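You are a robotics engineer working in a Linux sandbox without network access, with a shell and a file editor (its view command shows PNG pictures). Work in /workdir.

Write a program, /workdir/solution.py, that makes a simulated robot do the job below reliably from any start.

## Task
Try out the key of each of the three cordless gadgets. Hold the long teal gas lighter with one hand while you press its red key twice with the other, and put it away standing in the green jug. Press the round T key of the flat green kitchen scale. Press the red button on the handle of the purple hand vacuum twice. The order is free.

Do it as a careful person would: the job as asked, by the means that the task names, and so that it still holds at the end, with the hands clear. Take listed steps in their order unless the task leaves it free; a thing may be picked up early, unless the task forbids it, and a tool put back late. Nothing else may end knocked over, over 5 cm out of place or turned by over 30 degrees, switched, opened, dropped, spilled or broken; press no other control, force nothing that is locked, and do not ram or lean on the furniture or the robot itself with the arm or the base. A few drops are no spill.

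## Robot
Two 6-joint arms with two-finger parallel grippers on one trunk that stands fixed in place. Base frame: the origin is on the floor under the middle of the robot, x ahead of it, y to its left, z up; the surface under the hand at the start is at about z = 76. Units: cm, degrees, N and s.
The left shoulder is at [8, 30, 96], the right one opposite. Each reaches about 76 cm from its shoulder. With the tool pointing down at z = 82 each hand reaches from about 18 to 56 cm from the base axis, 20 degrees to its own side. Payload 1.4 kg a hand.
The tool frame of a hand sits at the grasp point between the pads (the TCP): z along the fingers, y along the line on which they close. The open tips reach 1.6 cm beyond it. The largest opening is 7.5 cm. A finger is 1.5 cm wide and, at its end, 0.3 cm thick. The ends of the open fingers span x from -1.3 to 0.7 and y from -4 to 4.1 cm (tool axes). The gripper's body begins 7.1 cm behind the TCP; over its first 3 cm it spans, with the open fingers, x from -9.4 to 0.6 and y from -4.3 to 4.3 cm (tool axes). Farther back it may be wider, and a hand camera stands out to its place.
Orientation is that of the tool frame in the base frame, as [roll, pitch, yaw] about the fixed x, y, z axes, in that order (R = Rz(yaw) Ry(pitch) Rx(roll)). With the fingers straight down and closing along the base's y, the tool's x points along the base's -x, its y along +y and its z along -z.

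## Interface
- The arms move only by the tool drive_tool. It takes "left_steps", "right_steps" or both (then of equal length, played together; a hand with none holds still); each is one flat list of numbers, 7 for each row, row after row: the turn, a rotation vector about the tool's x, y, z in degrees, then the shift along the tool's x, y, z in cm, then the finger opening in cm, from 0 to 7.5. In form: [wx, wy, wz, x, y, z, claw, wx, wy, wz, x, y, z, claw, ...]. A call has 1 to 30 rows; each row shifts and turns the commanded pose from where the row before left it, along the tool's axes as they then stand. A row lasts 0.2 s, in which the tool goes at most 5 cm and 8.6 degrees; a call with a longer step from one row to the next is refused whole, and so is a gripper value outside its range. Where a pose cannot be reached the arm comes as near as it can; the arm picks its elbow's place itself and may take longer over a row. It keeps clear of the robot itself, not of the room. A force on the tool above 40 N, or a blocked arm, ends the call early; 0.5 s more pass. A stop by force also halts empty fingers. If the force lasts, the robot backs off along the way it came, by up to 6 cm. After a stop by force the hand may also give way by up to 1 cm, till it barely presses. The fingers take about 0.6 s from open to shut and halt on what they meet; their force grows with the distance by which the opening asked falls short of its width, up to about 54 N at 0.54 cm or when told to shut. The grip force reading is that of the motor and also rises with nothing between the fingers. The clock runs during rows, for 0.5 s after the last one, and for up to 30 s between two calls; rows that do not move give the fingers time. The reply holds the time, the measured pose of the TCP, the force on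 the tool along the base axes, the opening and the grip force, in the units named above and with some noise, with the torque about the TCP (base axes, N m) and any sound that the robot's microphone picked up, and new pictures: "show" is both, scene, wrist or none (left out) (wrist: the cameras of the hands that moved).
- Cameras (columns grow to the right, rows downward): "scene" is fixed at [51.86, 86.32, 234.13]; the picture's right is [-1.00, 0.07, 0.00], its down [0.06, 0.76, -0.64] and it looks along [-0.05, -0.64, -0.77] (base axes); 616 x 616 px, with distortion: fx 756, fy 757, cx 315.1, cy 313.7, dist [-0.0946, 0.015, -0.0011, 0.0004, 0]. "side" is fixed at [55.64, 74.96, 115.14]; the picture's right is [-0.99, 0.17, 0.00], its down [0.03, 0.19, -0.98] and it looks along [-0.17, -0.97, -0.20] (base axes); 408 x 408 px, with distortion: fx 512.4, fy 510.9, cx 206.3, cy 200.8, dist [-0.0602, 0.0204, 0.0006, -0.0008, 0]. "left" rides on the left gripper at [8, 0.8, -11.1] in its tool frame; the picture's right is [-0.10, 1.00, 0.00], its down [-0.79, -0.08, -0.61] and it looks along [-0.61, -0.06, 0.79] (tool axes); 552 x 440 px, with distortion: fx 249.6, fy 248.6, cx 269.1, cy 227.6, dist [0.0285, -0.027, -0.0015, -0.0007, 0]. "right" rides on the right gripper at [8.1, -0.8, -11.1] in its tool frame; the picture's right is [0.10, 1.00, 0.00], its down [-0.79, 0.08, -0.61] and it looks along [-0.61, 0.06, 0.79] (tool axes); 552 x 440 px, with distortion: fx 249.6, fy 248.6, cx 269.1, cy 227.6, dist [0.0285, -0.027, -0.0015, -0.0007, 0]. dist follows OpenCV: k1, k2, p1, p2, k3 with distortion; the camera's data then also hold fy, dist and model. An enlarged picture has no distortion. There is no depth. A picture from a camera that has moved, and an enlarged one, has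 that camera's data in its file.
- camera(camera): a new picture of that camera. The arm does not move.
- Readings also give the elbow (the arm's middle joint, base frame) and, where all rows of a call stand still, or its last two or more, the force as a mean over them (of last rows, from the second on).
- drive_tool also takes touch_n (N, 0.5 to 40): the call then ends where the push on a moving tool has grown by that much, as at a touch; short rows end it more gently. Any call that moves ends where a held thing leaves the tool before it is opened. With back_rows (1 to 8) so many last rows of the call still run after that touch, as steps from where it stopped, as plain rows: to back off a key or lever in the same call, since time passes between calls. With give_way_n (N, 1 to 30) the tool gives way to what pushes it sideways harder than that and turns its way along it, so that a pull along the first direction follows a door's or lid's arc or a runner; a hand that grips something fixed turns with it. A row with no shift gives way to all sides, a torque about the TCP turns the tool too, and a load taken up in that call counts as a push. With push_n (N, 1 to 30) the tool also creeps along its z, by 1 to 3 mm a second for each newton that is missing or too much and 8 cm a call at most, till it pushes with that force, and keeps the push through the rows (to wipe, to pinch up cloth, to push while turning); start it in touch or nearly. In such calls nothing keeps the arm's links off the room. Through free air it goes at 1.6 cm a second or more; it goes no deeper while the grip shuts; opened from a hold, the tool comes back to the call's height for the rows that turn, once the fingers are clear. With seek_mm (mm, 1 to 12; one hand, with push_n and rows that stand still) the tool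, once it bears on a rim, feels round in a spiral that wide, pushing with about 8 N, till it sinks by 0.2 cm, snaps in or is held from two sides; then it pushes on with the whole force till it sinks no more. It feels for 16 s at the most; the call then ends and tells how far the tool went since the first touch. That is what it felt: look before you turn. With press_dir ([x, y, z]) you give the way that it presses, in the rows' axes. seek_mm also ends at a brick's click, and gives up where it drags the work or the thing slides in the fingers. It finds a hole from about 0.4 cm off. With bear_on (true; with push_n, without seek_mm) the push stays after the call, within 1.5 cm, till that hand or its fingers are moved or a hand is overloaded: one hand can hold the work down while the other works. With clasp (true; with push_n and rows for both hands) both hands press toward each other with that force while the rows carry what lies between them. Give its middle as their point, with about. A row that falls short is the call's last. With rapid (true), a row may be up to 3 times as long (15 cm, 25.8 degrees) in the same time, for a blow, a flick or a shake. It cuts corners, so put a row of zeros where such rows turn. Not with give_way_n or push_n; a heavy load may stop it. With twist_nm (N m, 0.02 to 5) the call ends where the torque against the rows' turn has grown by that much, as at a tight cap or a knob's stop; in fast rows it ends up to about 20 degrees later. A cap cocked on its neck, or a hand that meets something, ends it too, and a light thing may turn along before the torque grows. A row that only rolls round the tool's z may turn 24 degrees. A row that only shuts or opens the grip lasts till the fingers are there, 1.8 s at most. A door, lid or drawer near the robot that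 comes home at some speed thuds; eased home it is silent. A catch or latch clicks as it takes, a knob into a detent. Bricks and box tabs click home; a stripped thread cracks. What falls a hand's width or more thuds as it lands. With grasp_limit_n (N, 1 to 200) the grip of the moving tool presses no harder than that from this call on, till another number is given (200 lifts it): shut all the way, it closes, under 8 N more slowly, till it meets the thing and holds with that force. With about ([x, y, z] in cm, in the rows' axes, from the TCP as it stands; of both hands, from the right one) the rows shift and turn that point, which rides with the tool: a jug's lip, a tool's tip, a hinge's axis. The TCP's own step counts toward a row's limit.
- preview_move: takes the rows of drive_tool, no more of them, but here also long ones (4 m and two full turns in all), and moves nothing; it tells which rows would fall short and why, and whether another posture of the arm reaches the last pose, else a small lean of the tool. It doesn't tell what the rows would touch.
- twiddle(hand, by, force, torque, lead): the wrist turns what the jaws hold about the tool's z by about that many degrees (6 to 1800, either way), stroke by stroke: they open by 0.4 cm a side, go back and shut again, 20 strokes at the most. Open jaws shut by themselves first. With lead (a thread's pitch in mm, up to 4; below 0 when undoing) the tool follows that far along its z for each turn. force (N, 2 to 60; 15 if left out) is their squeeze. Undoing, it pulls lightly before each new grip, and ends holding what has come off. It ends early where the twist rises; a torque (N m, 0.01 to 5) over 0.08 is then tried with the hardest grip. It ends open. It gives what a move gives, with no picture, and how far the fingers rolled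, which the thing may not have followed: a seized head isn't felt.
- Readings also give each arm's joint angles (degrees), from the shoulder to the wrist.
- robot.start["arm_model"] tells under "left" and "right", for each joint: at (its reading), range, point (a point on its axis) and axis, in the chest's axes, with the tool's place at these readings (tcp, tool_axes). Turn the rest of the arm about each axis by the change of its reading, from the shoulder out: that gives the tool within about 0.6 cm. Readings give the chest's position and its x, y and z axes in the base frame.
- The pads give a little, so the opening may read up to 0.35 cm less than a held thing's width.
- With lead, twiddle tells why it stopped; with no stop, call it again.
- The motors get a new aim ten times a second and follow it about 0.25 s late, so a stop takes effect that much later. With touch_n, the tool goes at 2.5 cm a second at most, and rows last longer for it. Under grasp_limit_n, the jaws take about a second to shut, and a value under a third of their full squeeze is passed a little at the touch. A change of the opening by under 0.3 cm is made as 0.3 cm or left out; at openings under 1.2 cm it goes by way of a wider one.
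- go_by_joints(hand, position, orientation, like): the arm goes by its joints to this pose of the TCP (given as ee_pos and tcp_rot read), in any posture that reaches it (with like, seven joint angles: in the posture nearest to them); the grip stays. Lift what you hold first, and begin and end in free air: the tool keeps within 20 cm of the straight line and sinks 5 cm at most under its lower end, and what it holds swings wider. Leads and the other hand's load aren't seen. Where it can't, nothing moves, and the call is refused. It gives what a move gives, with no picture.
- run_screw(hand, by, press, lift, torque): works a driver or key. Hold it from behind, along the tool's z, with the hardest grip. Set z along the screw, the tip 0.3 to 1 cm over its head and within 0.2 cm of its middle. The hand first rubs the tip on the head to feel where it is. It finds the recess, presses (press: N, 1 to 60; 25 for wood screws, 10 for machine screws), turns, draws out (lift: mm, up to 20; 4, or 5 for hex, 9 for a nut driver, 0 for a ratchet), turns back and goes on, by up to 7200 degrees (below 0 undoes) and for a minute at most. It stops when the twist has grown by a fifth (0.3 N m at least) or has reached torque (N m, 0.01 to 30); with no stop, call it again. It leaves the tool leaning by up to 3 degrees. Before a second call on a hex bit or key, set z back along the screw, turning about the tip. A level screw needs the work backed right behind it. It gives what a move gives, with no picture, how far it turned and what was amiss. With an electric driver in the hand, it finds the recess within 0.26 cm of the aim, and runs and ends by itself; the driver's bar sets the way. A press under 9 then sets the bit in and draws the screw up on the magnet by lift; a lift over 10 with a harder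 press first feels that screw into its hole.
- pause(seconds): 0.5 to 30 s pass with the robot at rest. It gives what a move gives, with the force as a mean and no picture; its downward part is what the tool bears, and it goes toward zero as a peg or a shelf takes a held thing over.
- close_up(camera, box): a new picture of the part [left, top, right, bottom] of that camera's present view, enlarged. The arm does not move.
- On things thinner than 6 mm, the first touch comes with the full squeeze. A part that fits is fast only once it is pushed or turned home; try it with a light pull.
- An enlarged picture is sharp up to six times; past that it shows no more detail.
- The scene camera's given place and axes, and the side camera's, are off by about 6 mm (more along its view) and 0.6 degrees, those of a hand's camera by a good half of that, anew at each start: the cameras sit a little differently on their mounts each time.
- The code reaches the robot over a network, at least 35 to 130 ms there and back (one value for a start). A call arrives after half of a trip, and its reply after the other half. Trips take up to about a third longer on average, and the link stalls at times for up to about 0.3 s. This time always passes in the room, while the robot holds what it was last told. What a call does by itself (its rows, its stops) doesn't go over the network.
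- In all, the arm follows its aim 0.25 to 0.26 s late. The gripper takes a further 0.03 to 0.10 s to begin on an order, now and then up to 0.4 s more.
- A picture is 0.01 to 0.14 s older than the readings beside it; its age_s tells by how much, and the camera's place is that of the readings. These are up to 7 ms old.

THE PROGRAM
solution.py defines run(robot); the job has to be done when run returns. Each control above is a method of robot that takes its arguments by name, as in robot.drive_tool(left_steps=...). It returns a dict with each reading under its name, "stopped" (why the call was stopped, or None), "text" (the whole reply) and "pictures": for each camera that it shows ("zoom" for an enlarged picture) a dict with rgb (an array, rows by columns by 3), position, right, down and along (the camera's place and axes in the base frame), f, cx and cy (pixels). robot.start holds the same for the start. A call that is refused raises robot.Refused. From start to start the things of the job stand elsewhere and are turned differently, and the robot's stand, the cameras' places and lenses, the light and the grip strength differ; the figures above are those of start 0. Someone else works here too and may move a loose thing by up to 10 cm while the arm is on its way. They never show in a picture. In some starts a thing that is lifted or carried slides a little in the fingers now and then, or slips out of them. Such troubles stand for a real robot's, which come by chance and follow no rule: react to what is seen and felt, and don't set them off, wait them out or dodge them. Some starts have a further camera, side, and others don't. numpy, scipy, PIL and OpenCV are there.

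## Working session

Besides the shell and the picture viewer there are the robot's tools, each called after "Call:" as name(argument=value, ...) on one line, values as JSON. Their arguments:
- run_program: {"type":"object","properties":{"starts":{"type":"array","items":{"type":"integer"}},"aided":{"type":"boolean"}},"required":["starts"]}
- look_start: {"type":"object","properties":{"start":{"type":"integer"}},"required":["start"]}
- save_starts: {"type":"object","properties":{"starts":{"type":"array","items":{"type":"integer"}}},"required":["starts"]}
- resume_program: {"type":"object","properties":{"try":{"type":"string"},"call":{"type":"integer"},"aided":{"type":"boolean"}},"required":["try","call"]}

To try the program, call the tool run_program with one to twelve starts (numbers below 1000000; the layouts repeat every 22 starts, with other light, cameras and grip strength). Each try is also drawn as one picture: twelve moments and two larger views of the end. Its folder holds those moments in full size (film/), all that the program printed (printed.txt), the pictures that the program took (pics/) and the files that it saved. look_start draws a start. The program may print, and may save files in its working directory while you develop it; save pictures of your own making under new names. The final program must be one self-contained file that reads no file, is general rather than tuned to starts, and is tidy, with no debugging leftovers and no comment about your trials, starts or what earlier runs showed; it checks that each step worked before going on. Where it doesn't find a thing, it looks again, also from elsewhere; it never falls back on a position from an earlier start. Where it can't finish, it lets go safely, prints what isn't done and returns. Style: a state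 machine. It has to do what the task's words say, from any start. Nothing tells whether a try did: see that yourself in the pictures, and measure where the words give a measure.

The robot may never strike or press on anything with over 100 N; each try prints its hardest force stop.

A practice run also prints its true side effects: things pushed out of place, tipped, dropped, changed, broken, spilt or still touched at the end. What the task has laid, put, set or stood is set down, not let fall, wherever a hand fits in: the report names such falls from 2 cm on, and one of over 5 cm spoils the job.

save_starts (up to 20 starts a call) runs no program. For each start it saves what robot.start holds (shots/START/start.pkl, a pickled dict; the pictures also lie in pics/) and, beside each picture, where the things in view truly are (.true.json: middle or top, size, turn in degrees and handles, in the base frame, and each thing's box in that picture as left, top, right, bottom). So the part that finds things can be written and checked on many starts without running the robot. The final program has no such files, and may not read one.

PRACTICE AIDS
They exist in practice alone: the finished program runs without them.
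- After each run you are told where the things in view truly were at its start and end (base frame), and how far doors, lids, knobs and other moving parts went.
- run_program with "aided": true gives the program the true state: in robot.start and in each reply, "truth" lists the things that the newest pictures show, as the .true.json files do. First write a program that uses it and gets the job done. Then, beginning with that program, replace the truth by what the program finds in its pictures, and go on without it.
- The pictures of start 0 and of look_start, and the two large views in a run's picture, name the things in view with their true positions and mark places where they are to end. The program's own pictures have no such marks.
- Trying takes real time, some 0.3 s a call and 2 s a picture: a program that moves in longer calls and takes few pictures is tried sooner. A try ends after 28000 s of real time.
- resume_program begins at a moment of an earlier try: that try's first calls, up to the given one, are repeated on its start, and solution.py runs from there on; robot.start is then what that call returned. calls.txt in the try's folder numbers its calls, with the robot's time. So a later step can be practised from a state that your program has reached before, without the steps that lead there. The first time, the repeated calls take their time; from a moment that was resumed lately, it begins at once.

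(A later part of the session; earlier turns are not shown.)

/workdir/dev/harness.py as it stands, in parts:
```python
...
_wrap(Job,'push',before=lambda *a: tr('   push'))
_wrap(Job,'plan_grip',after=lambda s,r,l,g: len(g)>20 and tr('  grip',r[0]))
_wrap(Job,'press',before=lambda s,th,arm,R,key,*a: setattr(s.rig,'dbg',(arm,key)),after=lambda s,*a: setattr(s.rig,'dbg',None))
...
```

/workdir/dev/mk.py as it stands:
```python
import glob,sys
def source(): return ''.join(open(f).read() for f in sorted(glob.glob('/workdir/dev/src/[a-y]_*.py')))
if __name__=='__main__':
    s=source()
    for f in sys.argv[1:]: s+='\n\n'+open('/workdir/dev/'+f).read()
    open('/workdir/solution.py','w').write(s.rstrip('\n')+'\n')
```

Call:
run_program(starts=[0,2,3,20], aided=true)

```text
start 0: the program ran to its end; ended at 139 s after 75 calls; force stops 0; side effects: none; picture: runs/015_start0/film.png
truly, at the start (base frame, cm): gas lighter middle [51.7, -24.2, 77.5], turned 107.0 degrees; lighter trigger middle [52.9, -28.0, 79.4], slid to -0.0 (shut 0.0, open 0.4); jug middle [62.3, -54.8, 84.0], turned 72.0 degrees; kitchen scale tare button middle [47.5, 1.9, 77.4], slid to -0.0 (shut 0.0, open 0.2); hand vacuum power button middle [66.3, -25.6, 91.2], slid to -0.0 (shut 0.0, open 0.2); capsule lid middle [59.0, 38.3, 100.1], turned to -0.0 degrees (shut 0.0, open 100.0); coffee machine middle [65.7, 37.7, 87.6], turned -95.0 degrees; hand vacuum middle [67.0, -17.6, 83.6], turned -95.0 degrees; coffee key middle [68.1, 33.9, 96.5], slid to -0.0 (shut 0.0, open 0.4); kitchen scale middle [54.0, 5.3, 76.6], turned -95.0 degrees; water tank middle [75.7, 36.7, 86.7], turned -95.0 degrees; coffee machine cord middle [76.4, 27.6, 77.4]; toaster cancel button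 middle [63.1, 61.1, 79.8], slid to -0.0 (shut 0.0, open 0.2); coffee machine plug middle [81.0, 22.7, 86.0], turned -98.0 degrees; toaster browning dial middle [69.0, 60.1, 79.8], turned to 100.0 degrees (shut 0.0, open 250.0); sixth sideboard door middle [46.5, -17.4, 46.5], turned to 0.0 degrees (shut 0.0, open 95.0)
truly, at the end (base frame, cm): gas lighter middle [51.7, -24.2, 77.5], turned 107.0 degrees; lighter trigger middle [52.9, -28.0, 79.4], slid to -0.0 (shut 0.0, open 0.4); jug middle [62.3, -54.8, 84.0], turned 72.0 degrees; kitchen scale tare button middle [47.5, 1.9, 77.4], slid to -0.0 (shut 0.0, open 0.2); hand vacuum power button middle [66.3, -25.6, 91.2], slid to -0.0 (shut 0.0, open 0.2); capsule lid middle [59.0, 38.3, 100.1], turned to -0.0 degrees (shut 0.0, open 100.0); hand vacuum middle [67.0, -17.6, 83.6], turned -95.0 degrees; coffee key middle [68.1, 33.9, 96.5], slid to -0.0 (shut 0.0, open 0.4); coffee machine middle [65.7, 37.7, 87.6], turned -95.0 degrees; kitchen scale middle [54.0, 5.3, 76.6], turned -95.0 degrees; water tank middle [75.7, 36.7, 86.7], turned -95.0 degrees
truly, parts that move: lighter trigger slides from 0 (shut) to 4 (open) mm: -0 at the start, -0 to -0 on the way, -0 at the end; kitchen scale tare button slides from 0 (shut) to 2 (open) mm: -0 at the start, -0 to 2 on the way, -0 at the end; hand vacuum power button slides from 0 (shut) to 2 (open) mm: -0 at the start, -0 to 2 on the way, -0 at the end; capsule lid turns from 0 (shut) to 100 (open) degrees: -0 at the start, -0 to -0 on the way, -0 at the end; coffee key slides from 0 (shut) to 4 (open) mm: -0 at the start, -0 to -0 on the way, -0 at the end; toaster cancel button slides from 0 (shut) to 2 (open) mm: -0 at the start, -0 to -0 on the way, -0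 at the end; toaster browning dial turns from 0 (shut) to 250 (open) degrees: 100 at the start, 100 to 100 on the way, 100 at the end; sixth sideboard door turns from 0 (shut) to 95 (open) degrees: 0 at the start, 0 to 0 on the way, 0 at the end
on.py", line 1296, in run
    Job(robot).run()
    ~~~~~~~~~~~~~~^^
  File "solution.py", line 789, in run
    state = state()
  File "solution.py", line 1346, in g
    r=f(s,*a,**k)
  File "solution.py", line 854, in pick_up
    grip, q = self.plan_grip(self.poses["lighter"], WORKING_GRIPS + SHIFTING_GRIPS, (1.2, 0.5, -0.2))
              ~~~~~~~~~~~~~~^^^^^^^^^^^^^^^^^^^^^^^^^^^^^^^^^^^^^^^^^^^^^^^^^^^^^^^^^^^^^^^^^^^^^^^^^
  File "solution.py", line 1347, in g
    if after: after(s,r,*a,**k)
              ~~~~~^^^^^^^^^^^^
TypeError: <lambda>() takes 4 positional arguments but 5 were given

start 2: the program ran to its end; ended at 125 s after 73 calls; force stops 0; side effects: none; picture: runs/015_start2/film.png
truly, at the start (base frame, cm): gas lighter middle [50.6, -23.0, 77.5], turned 92.0 degrees; lighter trigger middle [50.8, -27.0, 79.4], slid to -0.0 (shut 0.0, open 0.4); jug middle [47.2, -54.0, 84.0], turned 47.0 degrees; kitchen scale tare button middle [42.5, 0.7, 77.4], slid to -0.0 (shut 0.0, open 0.2); hand vacuum power button middle [61.3, -26.8, 91.2], slid to -0.0 (shut 0.0, open 0.2); hand vacuum middle [62.0, -18.8, 83.6], turned -95.0 degrees; capsule lid middle [54.0, 38.3, 100.1], turned to -0.0 degrees (shut 0.0, open 100.0); coffee machine middle [60.7, 37.7, 87.6], turned -95.0 degrees; coffee key middle [63.1, 33.9, 96.5], slid to -0.0 (shut 0.0, open 0.4); kitchen scale middle [49.0, 4.1, 76.6], turned -95.0 degrees; water tank middle [70.7, 36.7, 86.7], turned -95.0 degrees; toaster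 cancel button middle [58.1, 61.1, 79.8], slid to -0.0 (shut 0.0, open 0.2); coffee machine cord middle [71.4, 27.6, 77.4]; sixth sideboard door middle [41.5, -17.4, 46.5], turned to 0.0 degrees (shut 0.0, open 95.0)
truly, at the end (base frame, cm): gas lighter middle [50.6, -23.0, 77.5], turned 92.0 degrees; lighter trigger middle [50.8, -27.0, 79.4], slid to -0.0 (shut 0.0, open 0.4); jug middle [47.2, -54.0, 84.0], turned 47.0 degrees; kitchen scale tare button middle [42.5, 0.7, 77.4], slid to -0.0 (shut 0.0, open 0.2); hand vacuum power button middle [61.3, -26.8, 91.2], slid to -0.0 (shut 0.0, open 0.2); capsule lid middle [54.0, 38.3, 100.1], turned to -0.0 degrees (shut 0.0, open 100.0); hand vacuum middle [62.0, -18.8, 83.6], turned -95.0 degrees; coffee machine middle [60.7, 37.7, 87.6], turned -95.0 degrees; coffee key middle [63.1, 33.9, 96.5], slid to -0.0 (shut 0.0, open 0.4); kitchen scale middle [49.0, 4.1, 76.6], turned -95.0 degrees
truly, parts that move: lighter trigger slides from 0 (shut) to 4 (open) mm: -0 at the start, -0 to -0 on the way, -0 at the end; kitchen scale tare button slides from 0 (shut) to 2 (open) mm: -0 at the start, -0 to 2 on the way, -0 at the end; hand vacuum power button slides from 0 (shut) to 2 (open) mm: -0 at the start, -0 to 2 on the way, -0 at the end; capsule lid turns from 0 (shut) to 100 (open) degrees: -0 at the start, -0 to -0 on the way, -0 at the end; coffee key slides from 0 (shut) to 4 (open) mm: -0 at the start, -0 to -0 on the way, -0 at the end; toaster cancel button slides from 0 (shut) to 2 (open) mm: -0 at the start, -0 to -0 on the way, -0 at the end; sixth sideboard door turns from 0 (shut) to 95 (open) degrees: 0 at the start, 0 to 0 on the way, 0 at the end; fifth sideboard door turns from 0 (shut)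 to 95 (open) degrees: 0 at the start, 0 to 0 on the way, 0 at the end
on.py", line 1296, in run
    Job(robot).run()
    ~~~~~~~~~~~~~~^^
  File "solution.py", line 789, in run
    state = state()
  File "solution.py", line 1346, in g
    r=f(s,*a,**k)
  File "solution.py", line 854, in pick_up
    grip, q = self.plan_grip(self.poses["lighter"], WORKING_GRIPS + SHIFTING_GRIPS, (1.2, 0.5, -0.2))
              ~~~~~~~~~~~~~~^^^^^^^^^^^^^^^^^^^^^^^^^^^^^^^^^^^^^^^^^^^^^^^^^^^^^^^^^^^^^^^^^^^^^^^^^
  File "solution.py", line 1347, in g
    if after: after(s,r,*a,**k)
              ~~~~~^^^^^^^^^^^^
TypeError: <lambda>() takes 4 positional arguments but 5 were given

start 3: the program ran to its end; ended at 134 s after 76 calls; force stops 0; side effects: none; picture: runs/015_start3/film.png
truly, at the start (base frame, cm): gas lighter middle [53.3, -30.5, 77.5], turned -71.0 degrees; lighter trigger middle [52.0, -26.7, 79.4], slid to -0.0 (shut 0.0, open 0.4); jug middle [49.7, -52.3, 84.0], turned 4.0 degrees; kitchen scale tare button middle [47.5, -1.1, 77.4], slid to -0.0 (shut 0.0, open 0.2); hand vacuum power button middle [66.3, -28.6, 91.2], slid to -0.0 (shut 0.0, open 0.2); capsule lid middle [59.0, 38.3, 100.1], turned to -0.0 degrees (shut 0.0, open 100.0); right larder door middle [4.5, -78.7, 99.4], turned to 0.0 degrees (shut 0.0, open 88.0); coffee machine middle [65.7, 37.7, 87.6], turned -95.0 degrees; kitchen scale middle [54.0, 2.3, 76.6], turned -95.0 degrees; water tank middle [75.7, 36.7, 86.7], turned -95.0 degrees; coffee machine cord middle [76.4, 27.6, 77.4]; toaster cancel button middle [63.1, 61.1, 79.8], slid to -0.0 (shut 0.0, open 0.2); coffee machine plug middle [81.0, 22.7, 86.0], turned -98.0 degrees; toaster browning dial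 middle [69.0, 60.1, 79.8], turned to 100.0 degrees (shut 0.0, open 250.0); fifth sideboard door middle [50.0, 19.7, 46.5], turned to 0.0 degrees (shut 0.0, open 95.0); pea can middle [22.2, -89.5, 123.4], turned -175.0 degrees
truly, at the end (base frame, cm): gas lighter middle [53.3, -30.5, 77.5], turned -71.0 degrees; lighter trigger middle [52.0, -26.7, 79.4], slid to -0.0 (shut 0.0, open 0.4); jug middle [49.7, -52.3, 84.0], turned 4.0 degrees; kitchen scale tare button middle [47.5, -1.1, 77.4], slid to -0.0 (shut 0.0, open 0.2); hand vacuum power button middle [66.3, -28.6, 91.2], slid to -0.0 (shut 0.0, open 0.2); capsule lid middle [59.0, 38.3, 100.1], turned to -0.0 degrees (shut 0.0, open 100.0); hand vacuum middle [67.0, -20.6, 83.6], turned -95.0 degrees; coffee key middle [68.1, 33.9, 96.5], slid to -0.0 (shut 0.0, open 0.4); coffee machine middle [65.7, 37.7, 87.6], turned -95.0 degrees; kitchen scale middle [54.0, 2.3, 76.6], turned -95.0 degrees; water tank middle [75.7, 36.7, 86.7], turned -95.0 degrees
truly, parts that move: lighter trigger slides from 0 (shut) to 4 (open) mm: -0 at the start, -0 to -0 on the way, -0 at the end; kitchen scale tare button slides from 0 (shut) to 2 (open) mm: -0 at the start, -0 to 2 on the way, -0 at the end; hand vacuum power button slides from 0 (shut) to 2 (open) mm: -0 at the start, -0 to 2 on the way, -0 at the end; capsule lid turns from 0 (shut) to 100 (open) degrees: -0 at the start, -0 to -0 on the way, -0 at the end; right larder door turns from 0 (shut) to 88 (open) degrees: 0 at the start, 0 to 0 on the way, 0 at the end; toaster cancel button slides from 0 (shut) to 2 (open) mm: -0 at the start, -0 to -0 on the way, -0 at the end; toaster browning dial turns from 0 (shut) to 250 (open) degrees: 100 at the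 start, 100 to 100 on the way, 100 at the end; fifth sideboard door turns from 0 (shut) to 95 (open) degrees: 0 at the start, 0 to 0 on the way, 0 at the end
on.py", line 1296, in run
    Job(robot).run()
    ~~~~~~~~~~~~~~^^
  File "solution.py", line 789, in run
    state = state()
  File "solution.py", line 1346, in g
    r=f(s,*a,**k)
  File "solution.py", line 854, in pick_up
    grip, q = self.plan_grip(self.poses["lighter"], WORKING_GRIPS + SHIFTING_GRIPS, (1.2, 0.5, -0.2))
              ~~~~~~~~~~~~~~^^^^^^^^^^^^^^^^^^^^^^^^^^^^^^^^^^^^^^^^^^^^^^^^^^^^^^^^^^^^^^^^^^^^^^^^^
  File "solution.py", line 1347, in g
    if after: after(s,r,*a,**k)
              ~~~~~^^^^^^^^^^^^
TypeError: <lambda>() takes 4 positional arguments but 5 were given

start 20: the program ran to its end; ended at 139 s after 75 calls; force stops 0; side effects: none; picture: runs/015_start20/film.png
truly, at the start (base frame, cm): gas lighter middle [55.4, -18.6, 77.5], turned 58.0 degrees; lighter trigger middle [53.3, -22.0, 79.4], slid to -0.0 (shut 0.0, open 0.4); jug middle [67.3, -50.1, 84.0], turned 93.0 degrees; kitchen scale tare button middle [52.5, 2.9, 77.4], slid to -0.0 (shut 0.0, open 0.2); hand vacuum power button middle [71.3, -24.6, 91.2], slid to -0.0 (shut 0.0, open 0.2); capsule lid middle [64.0, 38.3, 100.1], turned to -0.0 degrees (shut 0.0, open 100.0); coffee machine middle [70.7, 37.7, 87.6], turned -95.0 degrees; kitchen scale middle [59.0, 6.3, 76.6], turned -95.0 degrees; hand vacuum middle [72.0, -16.6, 83.6], turned -95.0 degrees; coffee key middle [73.1, 33.9, 96.5], slid to -0.0 (shut 0.0, open 0.4); cup middle [57.9, -47.1, 58.5], turned -95.0 degrees; water tank middle [80.7, 36.7, 86.7], turned -95.0 degrees; toaster cancel button middle [68.1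, 61.1, 79.8], slid to -0.0 (shut 0.0, open 0.2); coffee machine cord middle [81.4, 27.6, 77.4]
truly, at the end (base frame, cm): gas lighter middle [55.4, -18.6, 77.5], turned 58.0 degrees; lighter trigger middle [53.3, -22.0, 79.4], slid to -0.0 (shut 0.0, open 0.4); jug middle [67.3, -50.1, 84.0], turned 93.0 degrees; kitchen scale tare button middle [52.5, 2.9, 77.4], slid to -0.0 (shut 0.0, open 0.2); hand vacuum power button middle [71.3, -24.6, 91.2], slid to -0.0 (shut 0.0, open 0.2); capsule lid middle [64.0, 38.3, 100.1], turned to -0.0 degrees (shut 0.0, open 100.0); hand vacuum middle [72.0, -16.6, 83.6], turned -95.0 degrees; coffee key middle [73.1, 33.9, 96.5], slid to -0.0 (shut 0.0, open 0.4); coffee machine middle [70.7, 37.7, 87.6], turned -95.0 degrees; kitchen scale middle [59.0, 6.3, 76.6], turned -95.0 degrees
truly, parts that move: lighter trigger slides from 0 (shut) to 4 (open) mm: -0 at the start, -0 to -0 on the way, -0 at the end; kitchen scale tare button slides from 0 (shut) to 2 (open) mm: -0 at the start, -0 to 2 on the way, -0 at the end; hand vacuum power button slides from 0 (shut) to 2 (open) mm: -0 at the start, -0 to 2 on the way, -0 at the end; capsule lid turns from 0 (shut) to 100 (open) degrees: -0 at the start, -0 to -0 on the way, -0 at the end; coffee key slides from 0 (shut) to 4 (open) mm: -0 at the start, -0 to -0 on the way, -0 at the end; toaster cancel button slides from 0 (shut) to 2 (open) mm: -0 at the start, -0 to -0 on the way, -0 at the end; fifth sideboard door turns from 0 (shut) to 95 (open) degrees: 0 at the start, 0 to 0 on the way, 0 at the end; sixth sideboard door turns from 0 (shut) to 95 (open) degrees: 0 at the start, 0 to 0 on the way, 0 at the end
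on.py", line 1296, in run
    Job(robot).run()
    ~~~~~~~~~~~~~~^^
  File "solution.py", line 789, in run
    state = state()
  File "solution.py", line 1346, in g
    r=f(s,*a,**k)
  File "solution.py", line 854, in pick_up
    grip, q = self.plan_grip(self.poses["lighter"], WORKING_GRIPS + SHIFTING_GRIPS, (1.2, 0.5, -0.2))
              ~~~~~~~~~~~~~~^^^^^^^^^^^^^^^^^^^^^^^^^^^^^^^^^^^^^^^^^^^^^^^^^^^^^^^^^^^^^^^^^^^^^^^^^
  File "solution.py", line 1347, in g
    if after: after(s,r,*a,**k)
              ~~~~~^^^^^^^^^^^^
TypeError: <lambda>() takes 4 positional arguments but 5 were given
```

```bash
cd /workdir/dev; sed -i 's/after=lambda s,r,l,g: len(g)>20/after=lambda s,r,l,g,*a: len(g)>20/' harness.py; python3 mk.py harness.py; cat brief.py; for s in 0 2 3 20; do echo "--- $s"; grep -v Trace ../runs/015_start$s/trace.txt | cut -c1-170 | head -62; done
```

```text
import sys,glob,re
for d in sorted(sum([glob.glob('/workdir/runs/'+a+'*') for a in sys.argv[1:]],[])):
    print('##',d.split('/')[-1]); o=[]
    L=open(d+'/trace.txt').read().split('\n')
    for k,l in enumerate(L):
        if '== ' in l: o.append(l.split('== ')[1].replace(' t=','@'))
        elif 'PRINT' in l or 'Error' in l: o.append('\n  '+l[:170]+'\n')
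        elif '  ! ' in l and 'heard: click' not in l: o.append('\n  '+l[:200]+'\n')
        elif 'heard: click' in l: o.append('*')
    print(*o)
--- 0
[0] == survey t=0
[31]   at vacuum [ 66.31 -25.55  91.59] yaw 80 up [0.   0.01 1.  ] | err [0.01 0.05 0.19] true 85.0
[31]   at scale [47.65  1.91 77.57] yaw -5 up [-0. -0.  1.] | err [0.15 0.01 0.07] true -5.0
[31]   at lighter [ 53.05 -27.97  79.98] yaw 107 up [0. 0. 1.] | err [0.15 0.03 0.18] true (107.0, 0)
[31]   at jug [ 62.6  -52.42  91.97] yaw 113 up [-0.  0.  1.] | err [-0.43  0.15 -0.03] true -108.0
[31] == try_vacuum t=38
[37]     fit vacuum 1 [[13, 20], [24, 24]]
[37]   at vacuum [ 66.61 -25.71  91.56] yaw 81 up [0.01 0.01 1.  ] | err [ 0.31 -0.11  0.16] true 85.0
[38]     fit vacuum 1 [[24, 24]]
[38]   key vacuum [ 66.57 -25.66  91.45] yaw 81 up [0.01 0.01 1.  ] | err [ 0.27 -0.06  0.05] true 85.0
[39]     off [0.15 0.06 1.54] F [-7.6, -1.1, -1.8] clicks 0 now [-0.0, -0.0, -0.0]
[40]     off [-0.09 -0.23  1.37] F [-8.1, -1.3, -1.4] clicks 0 now [-0.0, -0.0, -0.0]
[41]     off [-0.07 -0.04  1.04] F [-5.2, -0.7, -0.9] clicks 0 now [-0.0, -0.0, -0.0]
[41]    push
[42]   ! None ['heard: click']
[42]     off [-0.05  0.08 -0.68] F [-4.0, -0.3, 6.7] clicks 1 now [0.2, -0.0, -0.0]
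[43]     off [-0.1   0.22  0.58] F [1.3, 0.2, -1.3] clicks 1 now [-0.0, -0.0, -0.0]
[44]     off [-0.6   1.96  5.21] F [7.7, 0.0, 1.8] clicks 1 now [-0.0, -0.0, -0.0]
[44] == try_vacuum t=74
[48]     fit vacuum 1 [[14, 20], [24, 24]]
[48]   at vacuum [ 66.63 -25.63  91.56] yaw 83 up [0.01 0.01 1.  ] | err [ 0.33 -0.03  0.16] true 85.0
[49]     fit vacuum 1 [[24, 24]]
[49]   key vacuum [ 66.61 -25.56  91.45] yaw 83 up [0.01 0.01 1.  ] | err [0.31 0.04 0.05] true 85.0
[50]     off [ 0.07 -0.42  1.74] F [1.8, -0.9, 2.0] clicks 1 now [-0.0, -0.0, -0.0]
[51]     off [-0.08  0.17  0.88] F [-6.7, -1.2, -2.5] clicks 1 now [-0.0, -0.0, -0.0]
[51]    push
[52]   ! None ['heard: click']
[52]     off [ 0.09  0.09 -0.72] F [-6.0, -0.7, 5.2] clicks 2 now [0.2, -0.0, -0.0]
[53]     off [0.12 0.05 0.95] F [0.4, 0.0, -2.4] clicks 2 now [-0.0, -0.0, -0.0]
[54]     off [-0.51  2.    5.13] F [6.9, 0.8, 1.2] clicks 2 now [-0.0, -0.0, -0.0]
[54] == try_scale t=91
[60]     fit scale 1 [[14, 14], [24, 24]]
[60]   at scale [47.63  1.85 77.48] yaw -5 up [-0. -0.  1.] | err [ 0.13 -0.05 -0.02] true -5.0
[61]     fit scale 1 [[24, 24]]
[61]   key scale [47.66  1.86 77.59] yaw -5 up [-0. -0.  1.] | err [ 0.16 -0.04  0.09] true -5.0
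[62]     off [ 0.04 -0.15  1.5 ] F [-4.0, 3.2, 1.2] clicks 2 now [-0.0, -0.0, -0.0]
[63]     off [ 0.01 -0.08  0.96] F [-3.8, 3.8, 0.7] clicks 2 now [-0.0, -0.0, -0.0]
[63]    push
[64]   ! None ['heard: click']
[64]     off [-0.11 -0.11 -0.45] F [-0.5, 1.1, 7.3] clicks 3 now [-0.0, 0.2, -0.0]
[65]     off [-0.2   0.09  1.65] F [2.8, -1.2, -2.2] clicks 3 now [-0.0, -0.0, -0.0]
[66]     off [-1.06  0.65  5.2 ] F [3.6, -1.4, -2.2] clicks 3 now [-0.0, -0.0, -0.0]
[66] == pick_up t=117
[71]     fit jug 1 [[9, 15]]
[71]   at jug [ 62.83 -52.6   92.14] yaw -106 up [0. 0. 1.] | err [-0.2  -0.04  0.14] true -108.0
[74]     fit lighter 1 [[24, 24], [24, 24]]
[74]   at lighter [ 53.13 -27.91  79.97] yaw 107 up [0. 0. 1.] | err [0.23 0.09 0.17] true (107.0, 0)
  File "solution.py", line 1323, in run
    try: _run(Spy(robot))
         ~~~~^^^^^^^^^^^^
  File "solution.py", line 1296, in run
    Job(robot).run()
    ~~~~~~~~~~~~~~^^
  File "solution.py", line 789, in run
    state = state()
  File "solution.py", line 1346, in g
    r=f(s,*a,**k)
  File "solution.py", line 854, in pick_up
    grip, q = self.plan_grip(self.poses["lighter"], WORKING_GRIPS + SHIFTING_GRIPS, (1.2, 0.5, -0.2))
              ~~~~~~~~~~~~~~^^^^^^^^^^^^^^^^^^^^^^^^^^^^^^^^^^^^^^^^^^^^^^^^^^^^^^^^^^^^^^^^^^^^^^^^^
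  File "solution.py", line 1347, in g
    if after: after(s,r,*a,**k)
--- 2
[0] == survey t=0
[31]   at vacuum [ 61.14 -26.94  91.59] yaw 80 up [0. 0. 1.] | err [-0.16 -0.14  0.19] true 85.0
[31]   at scale [42.67  0.53 77.5 ] yaw -5 up [0. 0. 1.] | err [ 0.17 -0.17  0.  ] true -5.0
[31]   at lighter [ 50.92 -27.15  80.03] yaw 91 up [0. 0. 1.] | err [ 0.12 -0.15  0.23] true (92.0, 0)
[31]   at jug [ 48.31 -52.07  92.03] yaw -130 up [-0.  0.  1.] | err [-0.5   0.21  0.03] true -133.0
[31] == try_vacuum t=36
[37]     fit vacuum 1 [[14, 20], [24, 24]]
[37]   at vacuum [ 61.36 -26.96  91.53] yaw 81 up [0.01 0.   1.  ] | err [ 0.06 -0.16  0.13] true 85.0
[38]     fit vacuum 1 [[24, 24]]
[38]   key vacuum [ 61.36 -26.89  91.42] yaw 81 up [0.01 0.   1.  ] | err [ 0.06 -0.09  0.02] true 85.0
[39]     off [-0.07  0.14  1.25] F [-7.3, -0.3, -1.3] clicks 0 now [-0.0, -0.0, -0.0]
[39]    push
[40]   ! None ['heard: click']
[40]     off [ 0.14 -0.14 -0.46] F [2.9, 1.0, 8.5] clicks 1 now [0.2, -0.0, -0.0]
[41]     off [ 0.09 -0.34  1.84] F [3.1, 1.0, 0.1] clicks 1 now [-0.0, -0.0, -0.0]
[42]     off [-0.52  1.54  5.03] F [0.1, 0.1, -1.8] clicks 1 now [-0.0, -0.0, -0.0]
[42] == try_vacuum t=66
[46]     fit vacuum 1 [[16, 24], [24, 24]]
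[46]   at vacuum [ 61.38 -26.86  91.47] yaw 81 up [0.01 0.   1.  ] | err [ 0.08 -0.06  0.07] true 85.0
[47]     fit vacuum 1 [[24, 24]]
[47]   key vacuum [ 61.36 -26.82  91.42] yaw 81 up [0.01 0.   1.  ] | err [ 0.06 -0.02  0.02] true 85.0
[48]     off [-0.08  0.    1.53] F [-0.7, -1.1, 2.3] clicks 1 now [-0.0, -0.0, -0.0]
[49]     off [0.11 0.05 0.9 ] F [-1.9, -0.9, 0.8] clicks 1 now [-0.0, -0.0, -0.0]
[49]    push
[50]   ! None ['heard: click']
[50]     off [ 0.13  0.12 -0.55] F [-4.7, 0.5, 6.3] clicks 2 now [0.2, -0.0, -0.0]
[51]     off [ 0.09 -0.    1.26] F [4.3, 0.5, 0.7] clicks 2 now [-0.0, -0.0, -0.0]
[52]     off [-0.23  1.6   5.48] F [3.4, -0.2, 0.3] clicks 2 now [-0.0, -0.0, -0.0]
[52] == try_scale t=82
[58]     fit scale 1 [[13, 13], [24, 24]]
[58]   at scale [42.43  0.38 77.5 ] yaw -5 up [0. 0. 1.] | err [-0.07 -0.32  0.  ] true -5.0
[59]     fit scale 1 [[24, 24]]
[59]   key scale [42.44  0.36 77.55] yaw -5 up [0. 0. 1.] | err [-0.06 -0.34  0.05] true -5.0
[60]     off [-0.    0.19  1.33] F [-2.6, 2.3, 1.3] clicks 2 now [-0.0, -0.0, -0.0]
[61]     off [ 0.16 -0.11  1.01] F [-2.1, 2.6, 0.9] clicks 2 now [-0.0, -0.0, -0.0]
[61]    push
[62]   ! None ['heard: click']
[62]     off [ 0.   -0.16 -0.27] F [0.2, 0.1, 8.3] clicks 3 now [-0.0, 0.2, -0.0]
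[63]     off [ 0.06 -0.19  2.03] F [0.8, -0.7, -1.3] clicks 3 now [-0.0, -0.0, -0.0]
[64]     off [-0.82  0.63  5.27] F [2.9, -3.7, -0.9] clicks 3 now [-0.0, -0.0, -0.0]
[64] == pick_up t=106
[69]     fit jug 1 [[14, 14]]
[69]   at jug [ 49.01 -52.07  92.05] yaw -133 up [-0.  0.  1.] | err [0.21 0.22 0.05] true -133.0
[72]     fit lighter 1 [[24, 24], [24, 24]]
[72]   at lighter [ 51.02 -27.05  79.95] yaw 92 up [0. 0. 1.] | err [ 0.22 -0.05  0.15] true (92.0, 0)
  File "solution.py", line 1323, in run
    try: _run(Spy(robot))
         ~~~~^^^^^^^^^^^^
  File "solution.py", line 1296, in run
    Job(robot).run()
    ~~~~~~~~~~~~~~^^
  File "solution.py", line 789, in run
    state = state()
  File "solution.py", line 1346, in g
    r=f(s,*a,**k)
  File "solution.py", line 854, in pick_up
    grip, q = self.plan_grip(self.poses["lighter"], WORKING_GRIPS + SHIFTING_GRIPS, (1.2, 0.5, -0.2))
              ~~~~~~~~~~~~~~^^^^^^^^^^^^^^^^^^^^^^^^^^^^^^^^^^^^^^^^^^^^^^^^^^^^^^^^^^^^^^^^^^^^^^^^^
  File "solution.py", line 1347, in g
    if after: after(s,r,*a,**k)
              ~~~~~^^^^^^^^^^^^
TypeError: <lambda>() takes 4 positional arguments but 5 were given
--- 3
[0] == survey t=0
[31]   at vacuum [ 66.11 -28.45  91.52] yaw 82 up [0.01 0.   1.  ] | err [-0.19  0.15  0.12] true 85.0
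[31]   at scale [47.56 -1.07 77.52] yaw -5 up [-0.  0.  1.] | err [0.06 0.03 0.02] true -5.0
[31]   at lighter [ 52.1  -26.62  79.97] yaw -71 up [ 0. -0.  1.] | err [0.1  0.08 0.17] true (-71.0, 0)
[31]   at jug [ 51.9  -51.9   91.96] yaw -176 up [ 0. -0.  1.] | err [-0.15  0.23 -0.04] true -176.0
[31] == try_vacuum t=39
[37]     fit vacuum 1 [[15, 20], [24, 24]]
[37]   at vacuum [ 66.31 -28.5   91.59] yaw 82 up [0.01 0.   1.  ] | err [0.01 0.1  0.19] true 85.0
[38]     fit vacuum 1 [[24, 24]]
[38]   key vacuum [ 66.31 -28.45  91.48] yaw 82 up [0.01 0.   1.  ] | err [0.01 0.15 0.08] true 85.0
[39]     off [-0.06 -0.07  1.57] F [-6.0, -0.5, 0.0] clicks 0 now [-0.0, -0.0, -0.0]
[40]     off [-0.   -0.31  1.25] F [-5.2, -0.4, -0.9] clicks 0 now [-0.0, -0.0, -0.0]
[41]     off [-0.01 -0.05  0.94] F [-6.2, -1.0, -0.3] clicks 0 now [-0.0, -0.0, -0.0]
[41]    push
[42]   ! None ['heard: click']
[42]     off [ 0.11  0.19 -0.69] F [-2.5, -0.7, 6.8] clicks 1 now [0.2, -0.0, -0.0]
[43]     off [0.12 0.14 1.39] F [2.2, 1.5, -1.3] clicks 1 now [-0.0, -0.0, -0.0]
[44]     off [-0.68  2.28  4.53] F [7.0, -0.1, 1.6] clicks 1 now [-0.0, -0.0, -0.0]
[44] == try_vacuum t=72
[48]     fit vacuum 1 [[15, 20], [24, 24]]
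[48]   at vacuum [ 66.31 -28.67  91.62] yaw 82 up [0.01 0.   1.  ] | err [ 0.01 -0.07  0.22] true 85.0
[49]     fit vacuum 1 [[24, 24]]
[49]   key vacuum [ 66.32 -28.6   91.48] yaw 82 up [0.01 0.   1.  ] | err [ 0.02 -0.    0.08] true 85.0
[50]     off [ 0.13 -0.01  1.61] F [-5.8, -0.4, -1.2] clicks 1 now [-0.0, -0.0, -0.0]
[51]     off [ 0.07 -0.18  1.15] F [-4.3, 0.0, 0.5] clicks 1 now [-0.0, -0.0, -0.0]
[51]    push
[52]   ! None ['heard: click']
[52]     off [-0.02  0.21 -0.72] F [-0.5, 1.1, 8.8] clicks 2 now [0.2, -0.0, -0.0]
[53]     off [-0.1   0.16  1.28] F [-0.1, 0.2, -1.8] clicks 2 now [-0.0, -0.0, -0.0]
[54]     off [-0.41  2.54  4.3 ] F [-2.9, -1.0, -1.8] clicks 2 now [-0.0, -0.0, -0.0]
[54] == try_scale t=89
[60]     fit scale 1 [[13, 13], [24, 24]]
[60]   at scale [47.54 -1.28 77.58] yaw -5 up [-0.  0.  1.] | err [ 0.04 -0.18  0.08] true -5.0
[61]     fit scale 1 [[24, 24]]
[61]   key scale [47.54 -1.31 77.63] yaw -5 up [-0.  0.  1.] | err [ 0.04 -0.21  0.13] true -5.0
[62]     off [ 0.06 -0.05  1.56] F [-3.7, 3.8, 0.6] clicks 2 now [-0.0, -0.0, -0.0]
[63]     off [ 0.3  -0.22  1.11] F [-1.0, 1.4, 1.1] clicks 2 now [-0.0, -0.0, -0.0]
[64]     off [-0.12  0.08  0.75] F [1.1, -0.4, 1.3] clicks 2 now [-0.0, -0.0, -0.0]
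[64]    push
[65]   ! None ['heard: click']
[65]     off [-0.09  0.06 -0.37] F [0.7, -1.7, 8.4] clicks 3 now [-0.0, 0.2, -0.0]
[66]     off [-0.05  0.06  1.69] F [3.5, -3.7, -0.6] clicks 3 now [-0.0, -0.0, -0.0]
[67]     off [-0.93  0.6   5.19] F [4.4, -3.1, 0.4] clicks 3 now [-0.0, -0.0, -0.0]
[67] == pick_up t=116
[72]     fit jug 1 [[15, 15]]
[72]   at jug [ 52.8  -52.23  92.18] yaw -176 up [ 0. -0.  1.] | err [ 0.75 -0.09  0.18] true -176.0
[75]     fit lighter 1 [[24, 24], [24, 24]]
[75]   at lighter [ 52.05 -26.57  79.98] yaw -71 up [ 0. -0.  1.] | err [0.05 0.13 0.18] true (-71.0, 0)
  File "solution.py", line 1323, in run
    try: _run(Spy(robot))
         ~~~~^^^^^^^^^^^^
  File "solution.py", line 1296, in run
    Job(robot).run()
    ~~~~~~~~~~~~~~^^
  File "solution.py", line 789, in run
    state = state()
  File "solution.py", line 1346, in g
    r=f(s,*a,**k)
  File "solution.py", line 854, in pick_up
    grip, q = self.plan_grip(self.poses["lighter"], WORKING_GRIPS + SHIFTING_GRIPS, (1.2, 0.5, -0.2))
              ~~~~~~~~~~~~~~^^^^^^^^^^^^^^^^^^^^^^^^^^^^^^^^^^^^^^^^^^^^^^^^^^^^^^^^^^^^^^^^^^^^^^^^^
  File "solution.py", line 1347, in g
--- 20
[0] == survey t=0
[31]   at vacuum [ 70.94 -24.55  91.59] yaw 80 up [0.01 0.   1.  ] | err [-0.36  0.05  0.19] true 85.0
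[31]   at scale [52.48  2.78 77.61] yaw -5 up [-0.01  0.    1.  ] | err [-0.02 -0.12  0.11] true -5.0
[31]   at lighter [ 53.24 -22.11  80.02] yaw 57 up [0. 0. 1.] | err [-0.06 -0.11  0.22] true (58.0, 0)
[31]   at jug [ 66.59 -47.46  91.91] yaw 128 up [0. 0. 1.] | err [-0.58  0.3  -0.09] true -87.0
[31] == try_vacuum t=37
[37]     fit vacuum 1 [[14, 21], [24, 24]]
[37]   at vacuum [ 71.31 -24.64  91.57] yaw 82 up [0.01 0.   1.  ] | err [ 0.01 -0.04  0.17] true 85.0
[38]     fit vacuum 1 [[24, 24]]
[38]   key vacuum [ 71.27 -24.61  91.48] yaw 82 up [0.01 0.   1.  ] | err [-0.03 -0.01  0.08] true 85.0
[39]     off [-0.04  0.29  1.28] F [-8.5, -1.2, -1.6] clicks 0 now [-0.0, -0.0, -0.0]
[40]     off [ 0.27 -0.53  1.33] F [0.7, 0.0, 2.0] clicks 0 now [-0.0, -0.0, -0.0]
[41]     off [0.03 0.01 0.88] F [-0.3, 0.2, -0.9] clicks 0 now [-0.0, -0.0, -0.0]
[41]    push
[42]   ! None ['heard: click']
[42]     off [-0.19  0.24 -0.83] F [-5.0, -0.9, 6.0] clicks 1 now [0.2, -0.0, -0.0]
[43]     off [-0.16  0.16  0.79] F [2.5, 0.5, -1.4] clicks 1 now [-0.0, -0.0, -0.0]
[44]     off [-1.09  2.18  4.79] F [6.8, 1.1, 0.5] clicks 1 now [-0.0, -0.0, -0.0]
[44] == try_vacuum t=73
[48]     fit vacuum 1 [[15, 23], [24, 24]]
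[48]   at vacuum [ 71.31 -24.66  91.56] yaw 82 up [ 0.01 -0.    1.  ] | err [ 0.01 -0.06  0.16] true 85.0
[49]     fit vacuum 1 [[24, 24]]
[49]   key vacuum [ 71.27 -24.62  91.48] yaw 82 up [ 0.01 -0.    1.  ] | err [-0.03 -0.02  0.08] true 85.0
[50]     off [-0.   -0.05  1.62] F [-8.7, -1.7, -1.3] clicks 1 now [-0.0, -0.0, -0.0]
[51]     off [-0.01 -0.06  1.09] F [-6.1, -0.8, 0.4] clicks 1 now [-0.0, -0.0, -0.0]
[51]    push
[52]   ! None ['heard: click']
[52]     off [-0.01  0.19 -0.85] F [-4.4, -0.6, 5.3] clicks 2 now [0.2, -0.0, -0.0]
[53]     off [0.03 0.06 0.94] F [-1.3, 0.4, -2.4] clicks 2 now [-0.0, -0.0, -0.0]
[54]     off [-1.06  2.2   4.8 ] F [6.8, 1.4, 1.7] clicks 2 now [-0.0, -0.0, -0.0]
[54] == try_scale t=92
[60]     fit scale 1 [[16, 16], [24, 24]]
[60]   at scale [52.45  2.77 77.42] yaw -5 up [-0.  0.  1.] | err [-0.05 -0.13 -0.08] true -5.0
[61]     fit scale 1 [[24, 24]]
[61]   key scale [52.49  2.83 77.61] yaw -5 up [-0.  0.  1.] | err [-0.01 -0.07  0.11] true -5.0
[62]     off [-0.11 -0.07  1.52] F [-4.2, 2.5, 1.0] clicks 2 now [-0.0, -0.0, -0.0]
[63]     off [-0.04 -0.11  1.04] F [-4.2, 2.2, 0.4] clicks 2 now [-0.0, -0.0, -0.0]
[63]    push
[64]   ! None ['heard: click']
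[64]     off [ 0.03 -0.09 -0.54] F [-4.6, 2.5, 7.2] clicks 3 now [-0.0, 0.2, -0.0]
[65]     off [-0.08  0.11  1.29] F [3.9, -1.6, -1.4] clicks 3 now [-0.0, -0.0, -0.0]
[66]     off [-1.09  0.53  5.26] F [4.4, -2.9, -2.1] clicks 3 now [-0.0, -0.0, -0.0]
[66] == pick_up t=119
[71]     fit jug 1 [[16, 16]]
[71]   at jug [ 67.19 -47.96  92.17] yaw 136 up [0. 0. 1.] | err [ 0.02 -0.21  0.17] true -87.0
[74]     fit lighter 1 [[24, 24], [24, 24]]
[74]   at lighter [ 53.4  -21.87  79.85] yaw 58 up [0. 0. 1.] | err [0.1  0.13 0.05] true (58.0, 0)
  File "solution.py", line 1323, in run
    try: _run(Spy(robot))
         ~~~~^^^^^^^^^^^^
  File "solution.py", line 1296, in run
    Job(robot).run()
    ~~~~~~~~~~~~~~^^
  File "solution.py", line 789, in run
    state = state()
  File "solution.py", line 1346, in g
    r=f(s,*a,**k)
  File "solution.py", line 854, in pick_up
    grip, q = self.plan_grip(self.poses["lighter"], WORKING_GRIPS + SHIFTING_GRIPS, (1.2, 0.5, -0.2))
              ~~~~~~~~~~~~~~^^^^^^^^^^^^^^^^^^^^^^^^^^^^^^^^^^^^^^^^^^^^^^^^^^^^^^^^^^^^^^^^^^^^^^^^^
  File "solution.py", line 1347, in g
    if after: after(s,r,*a,**k)
```

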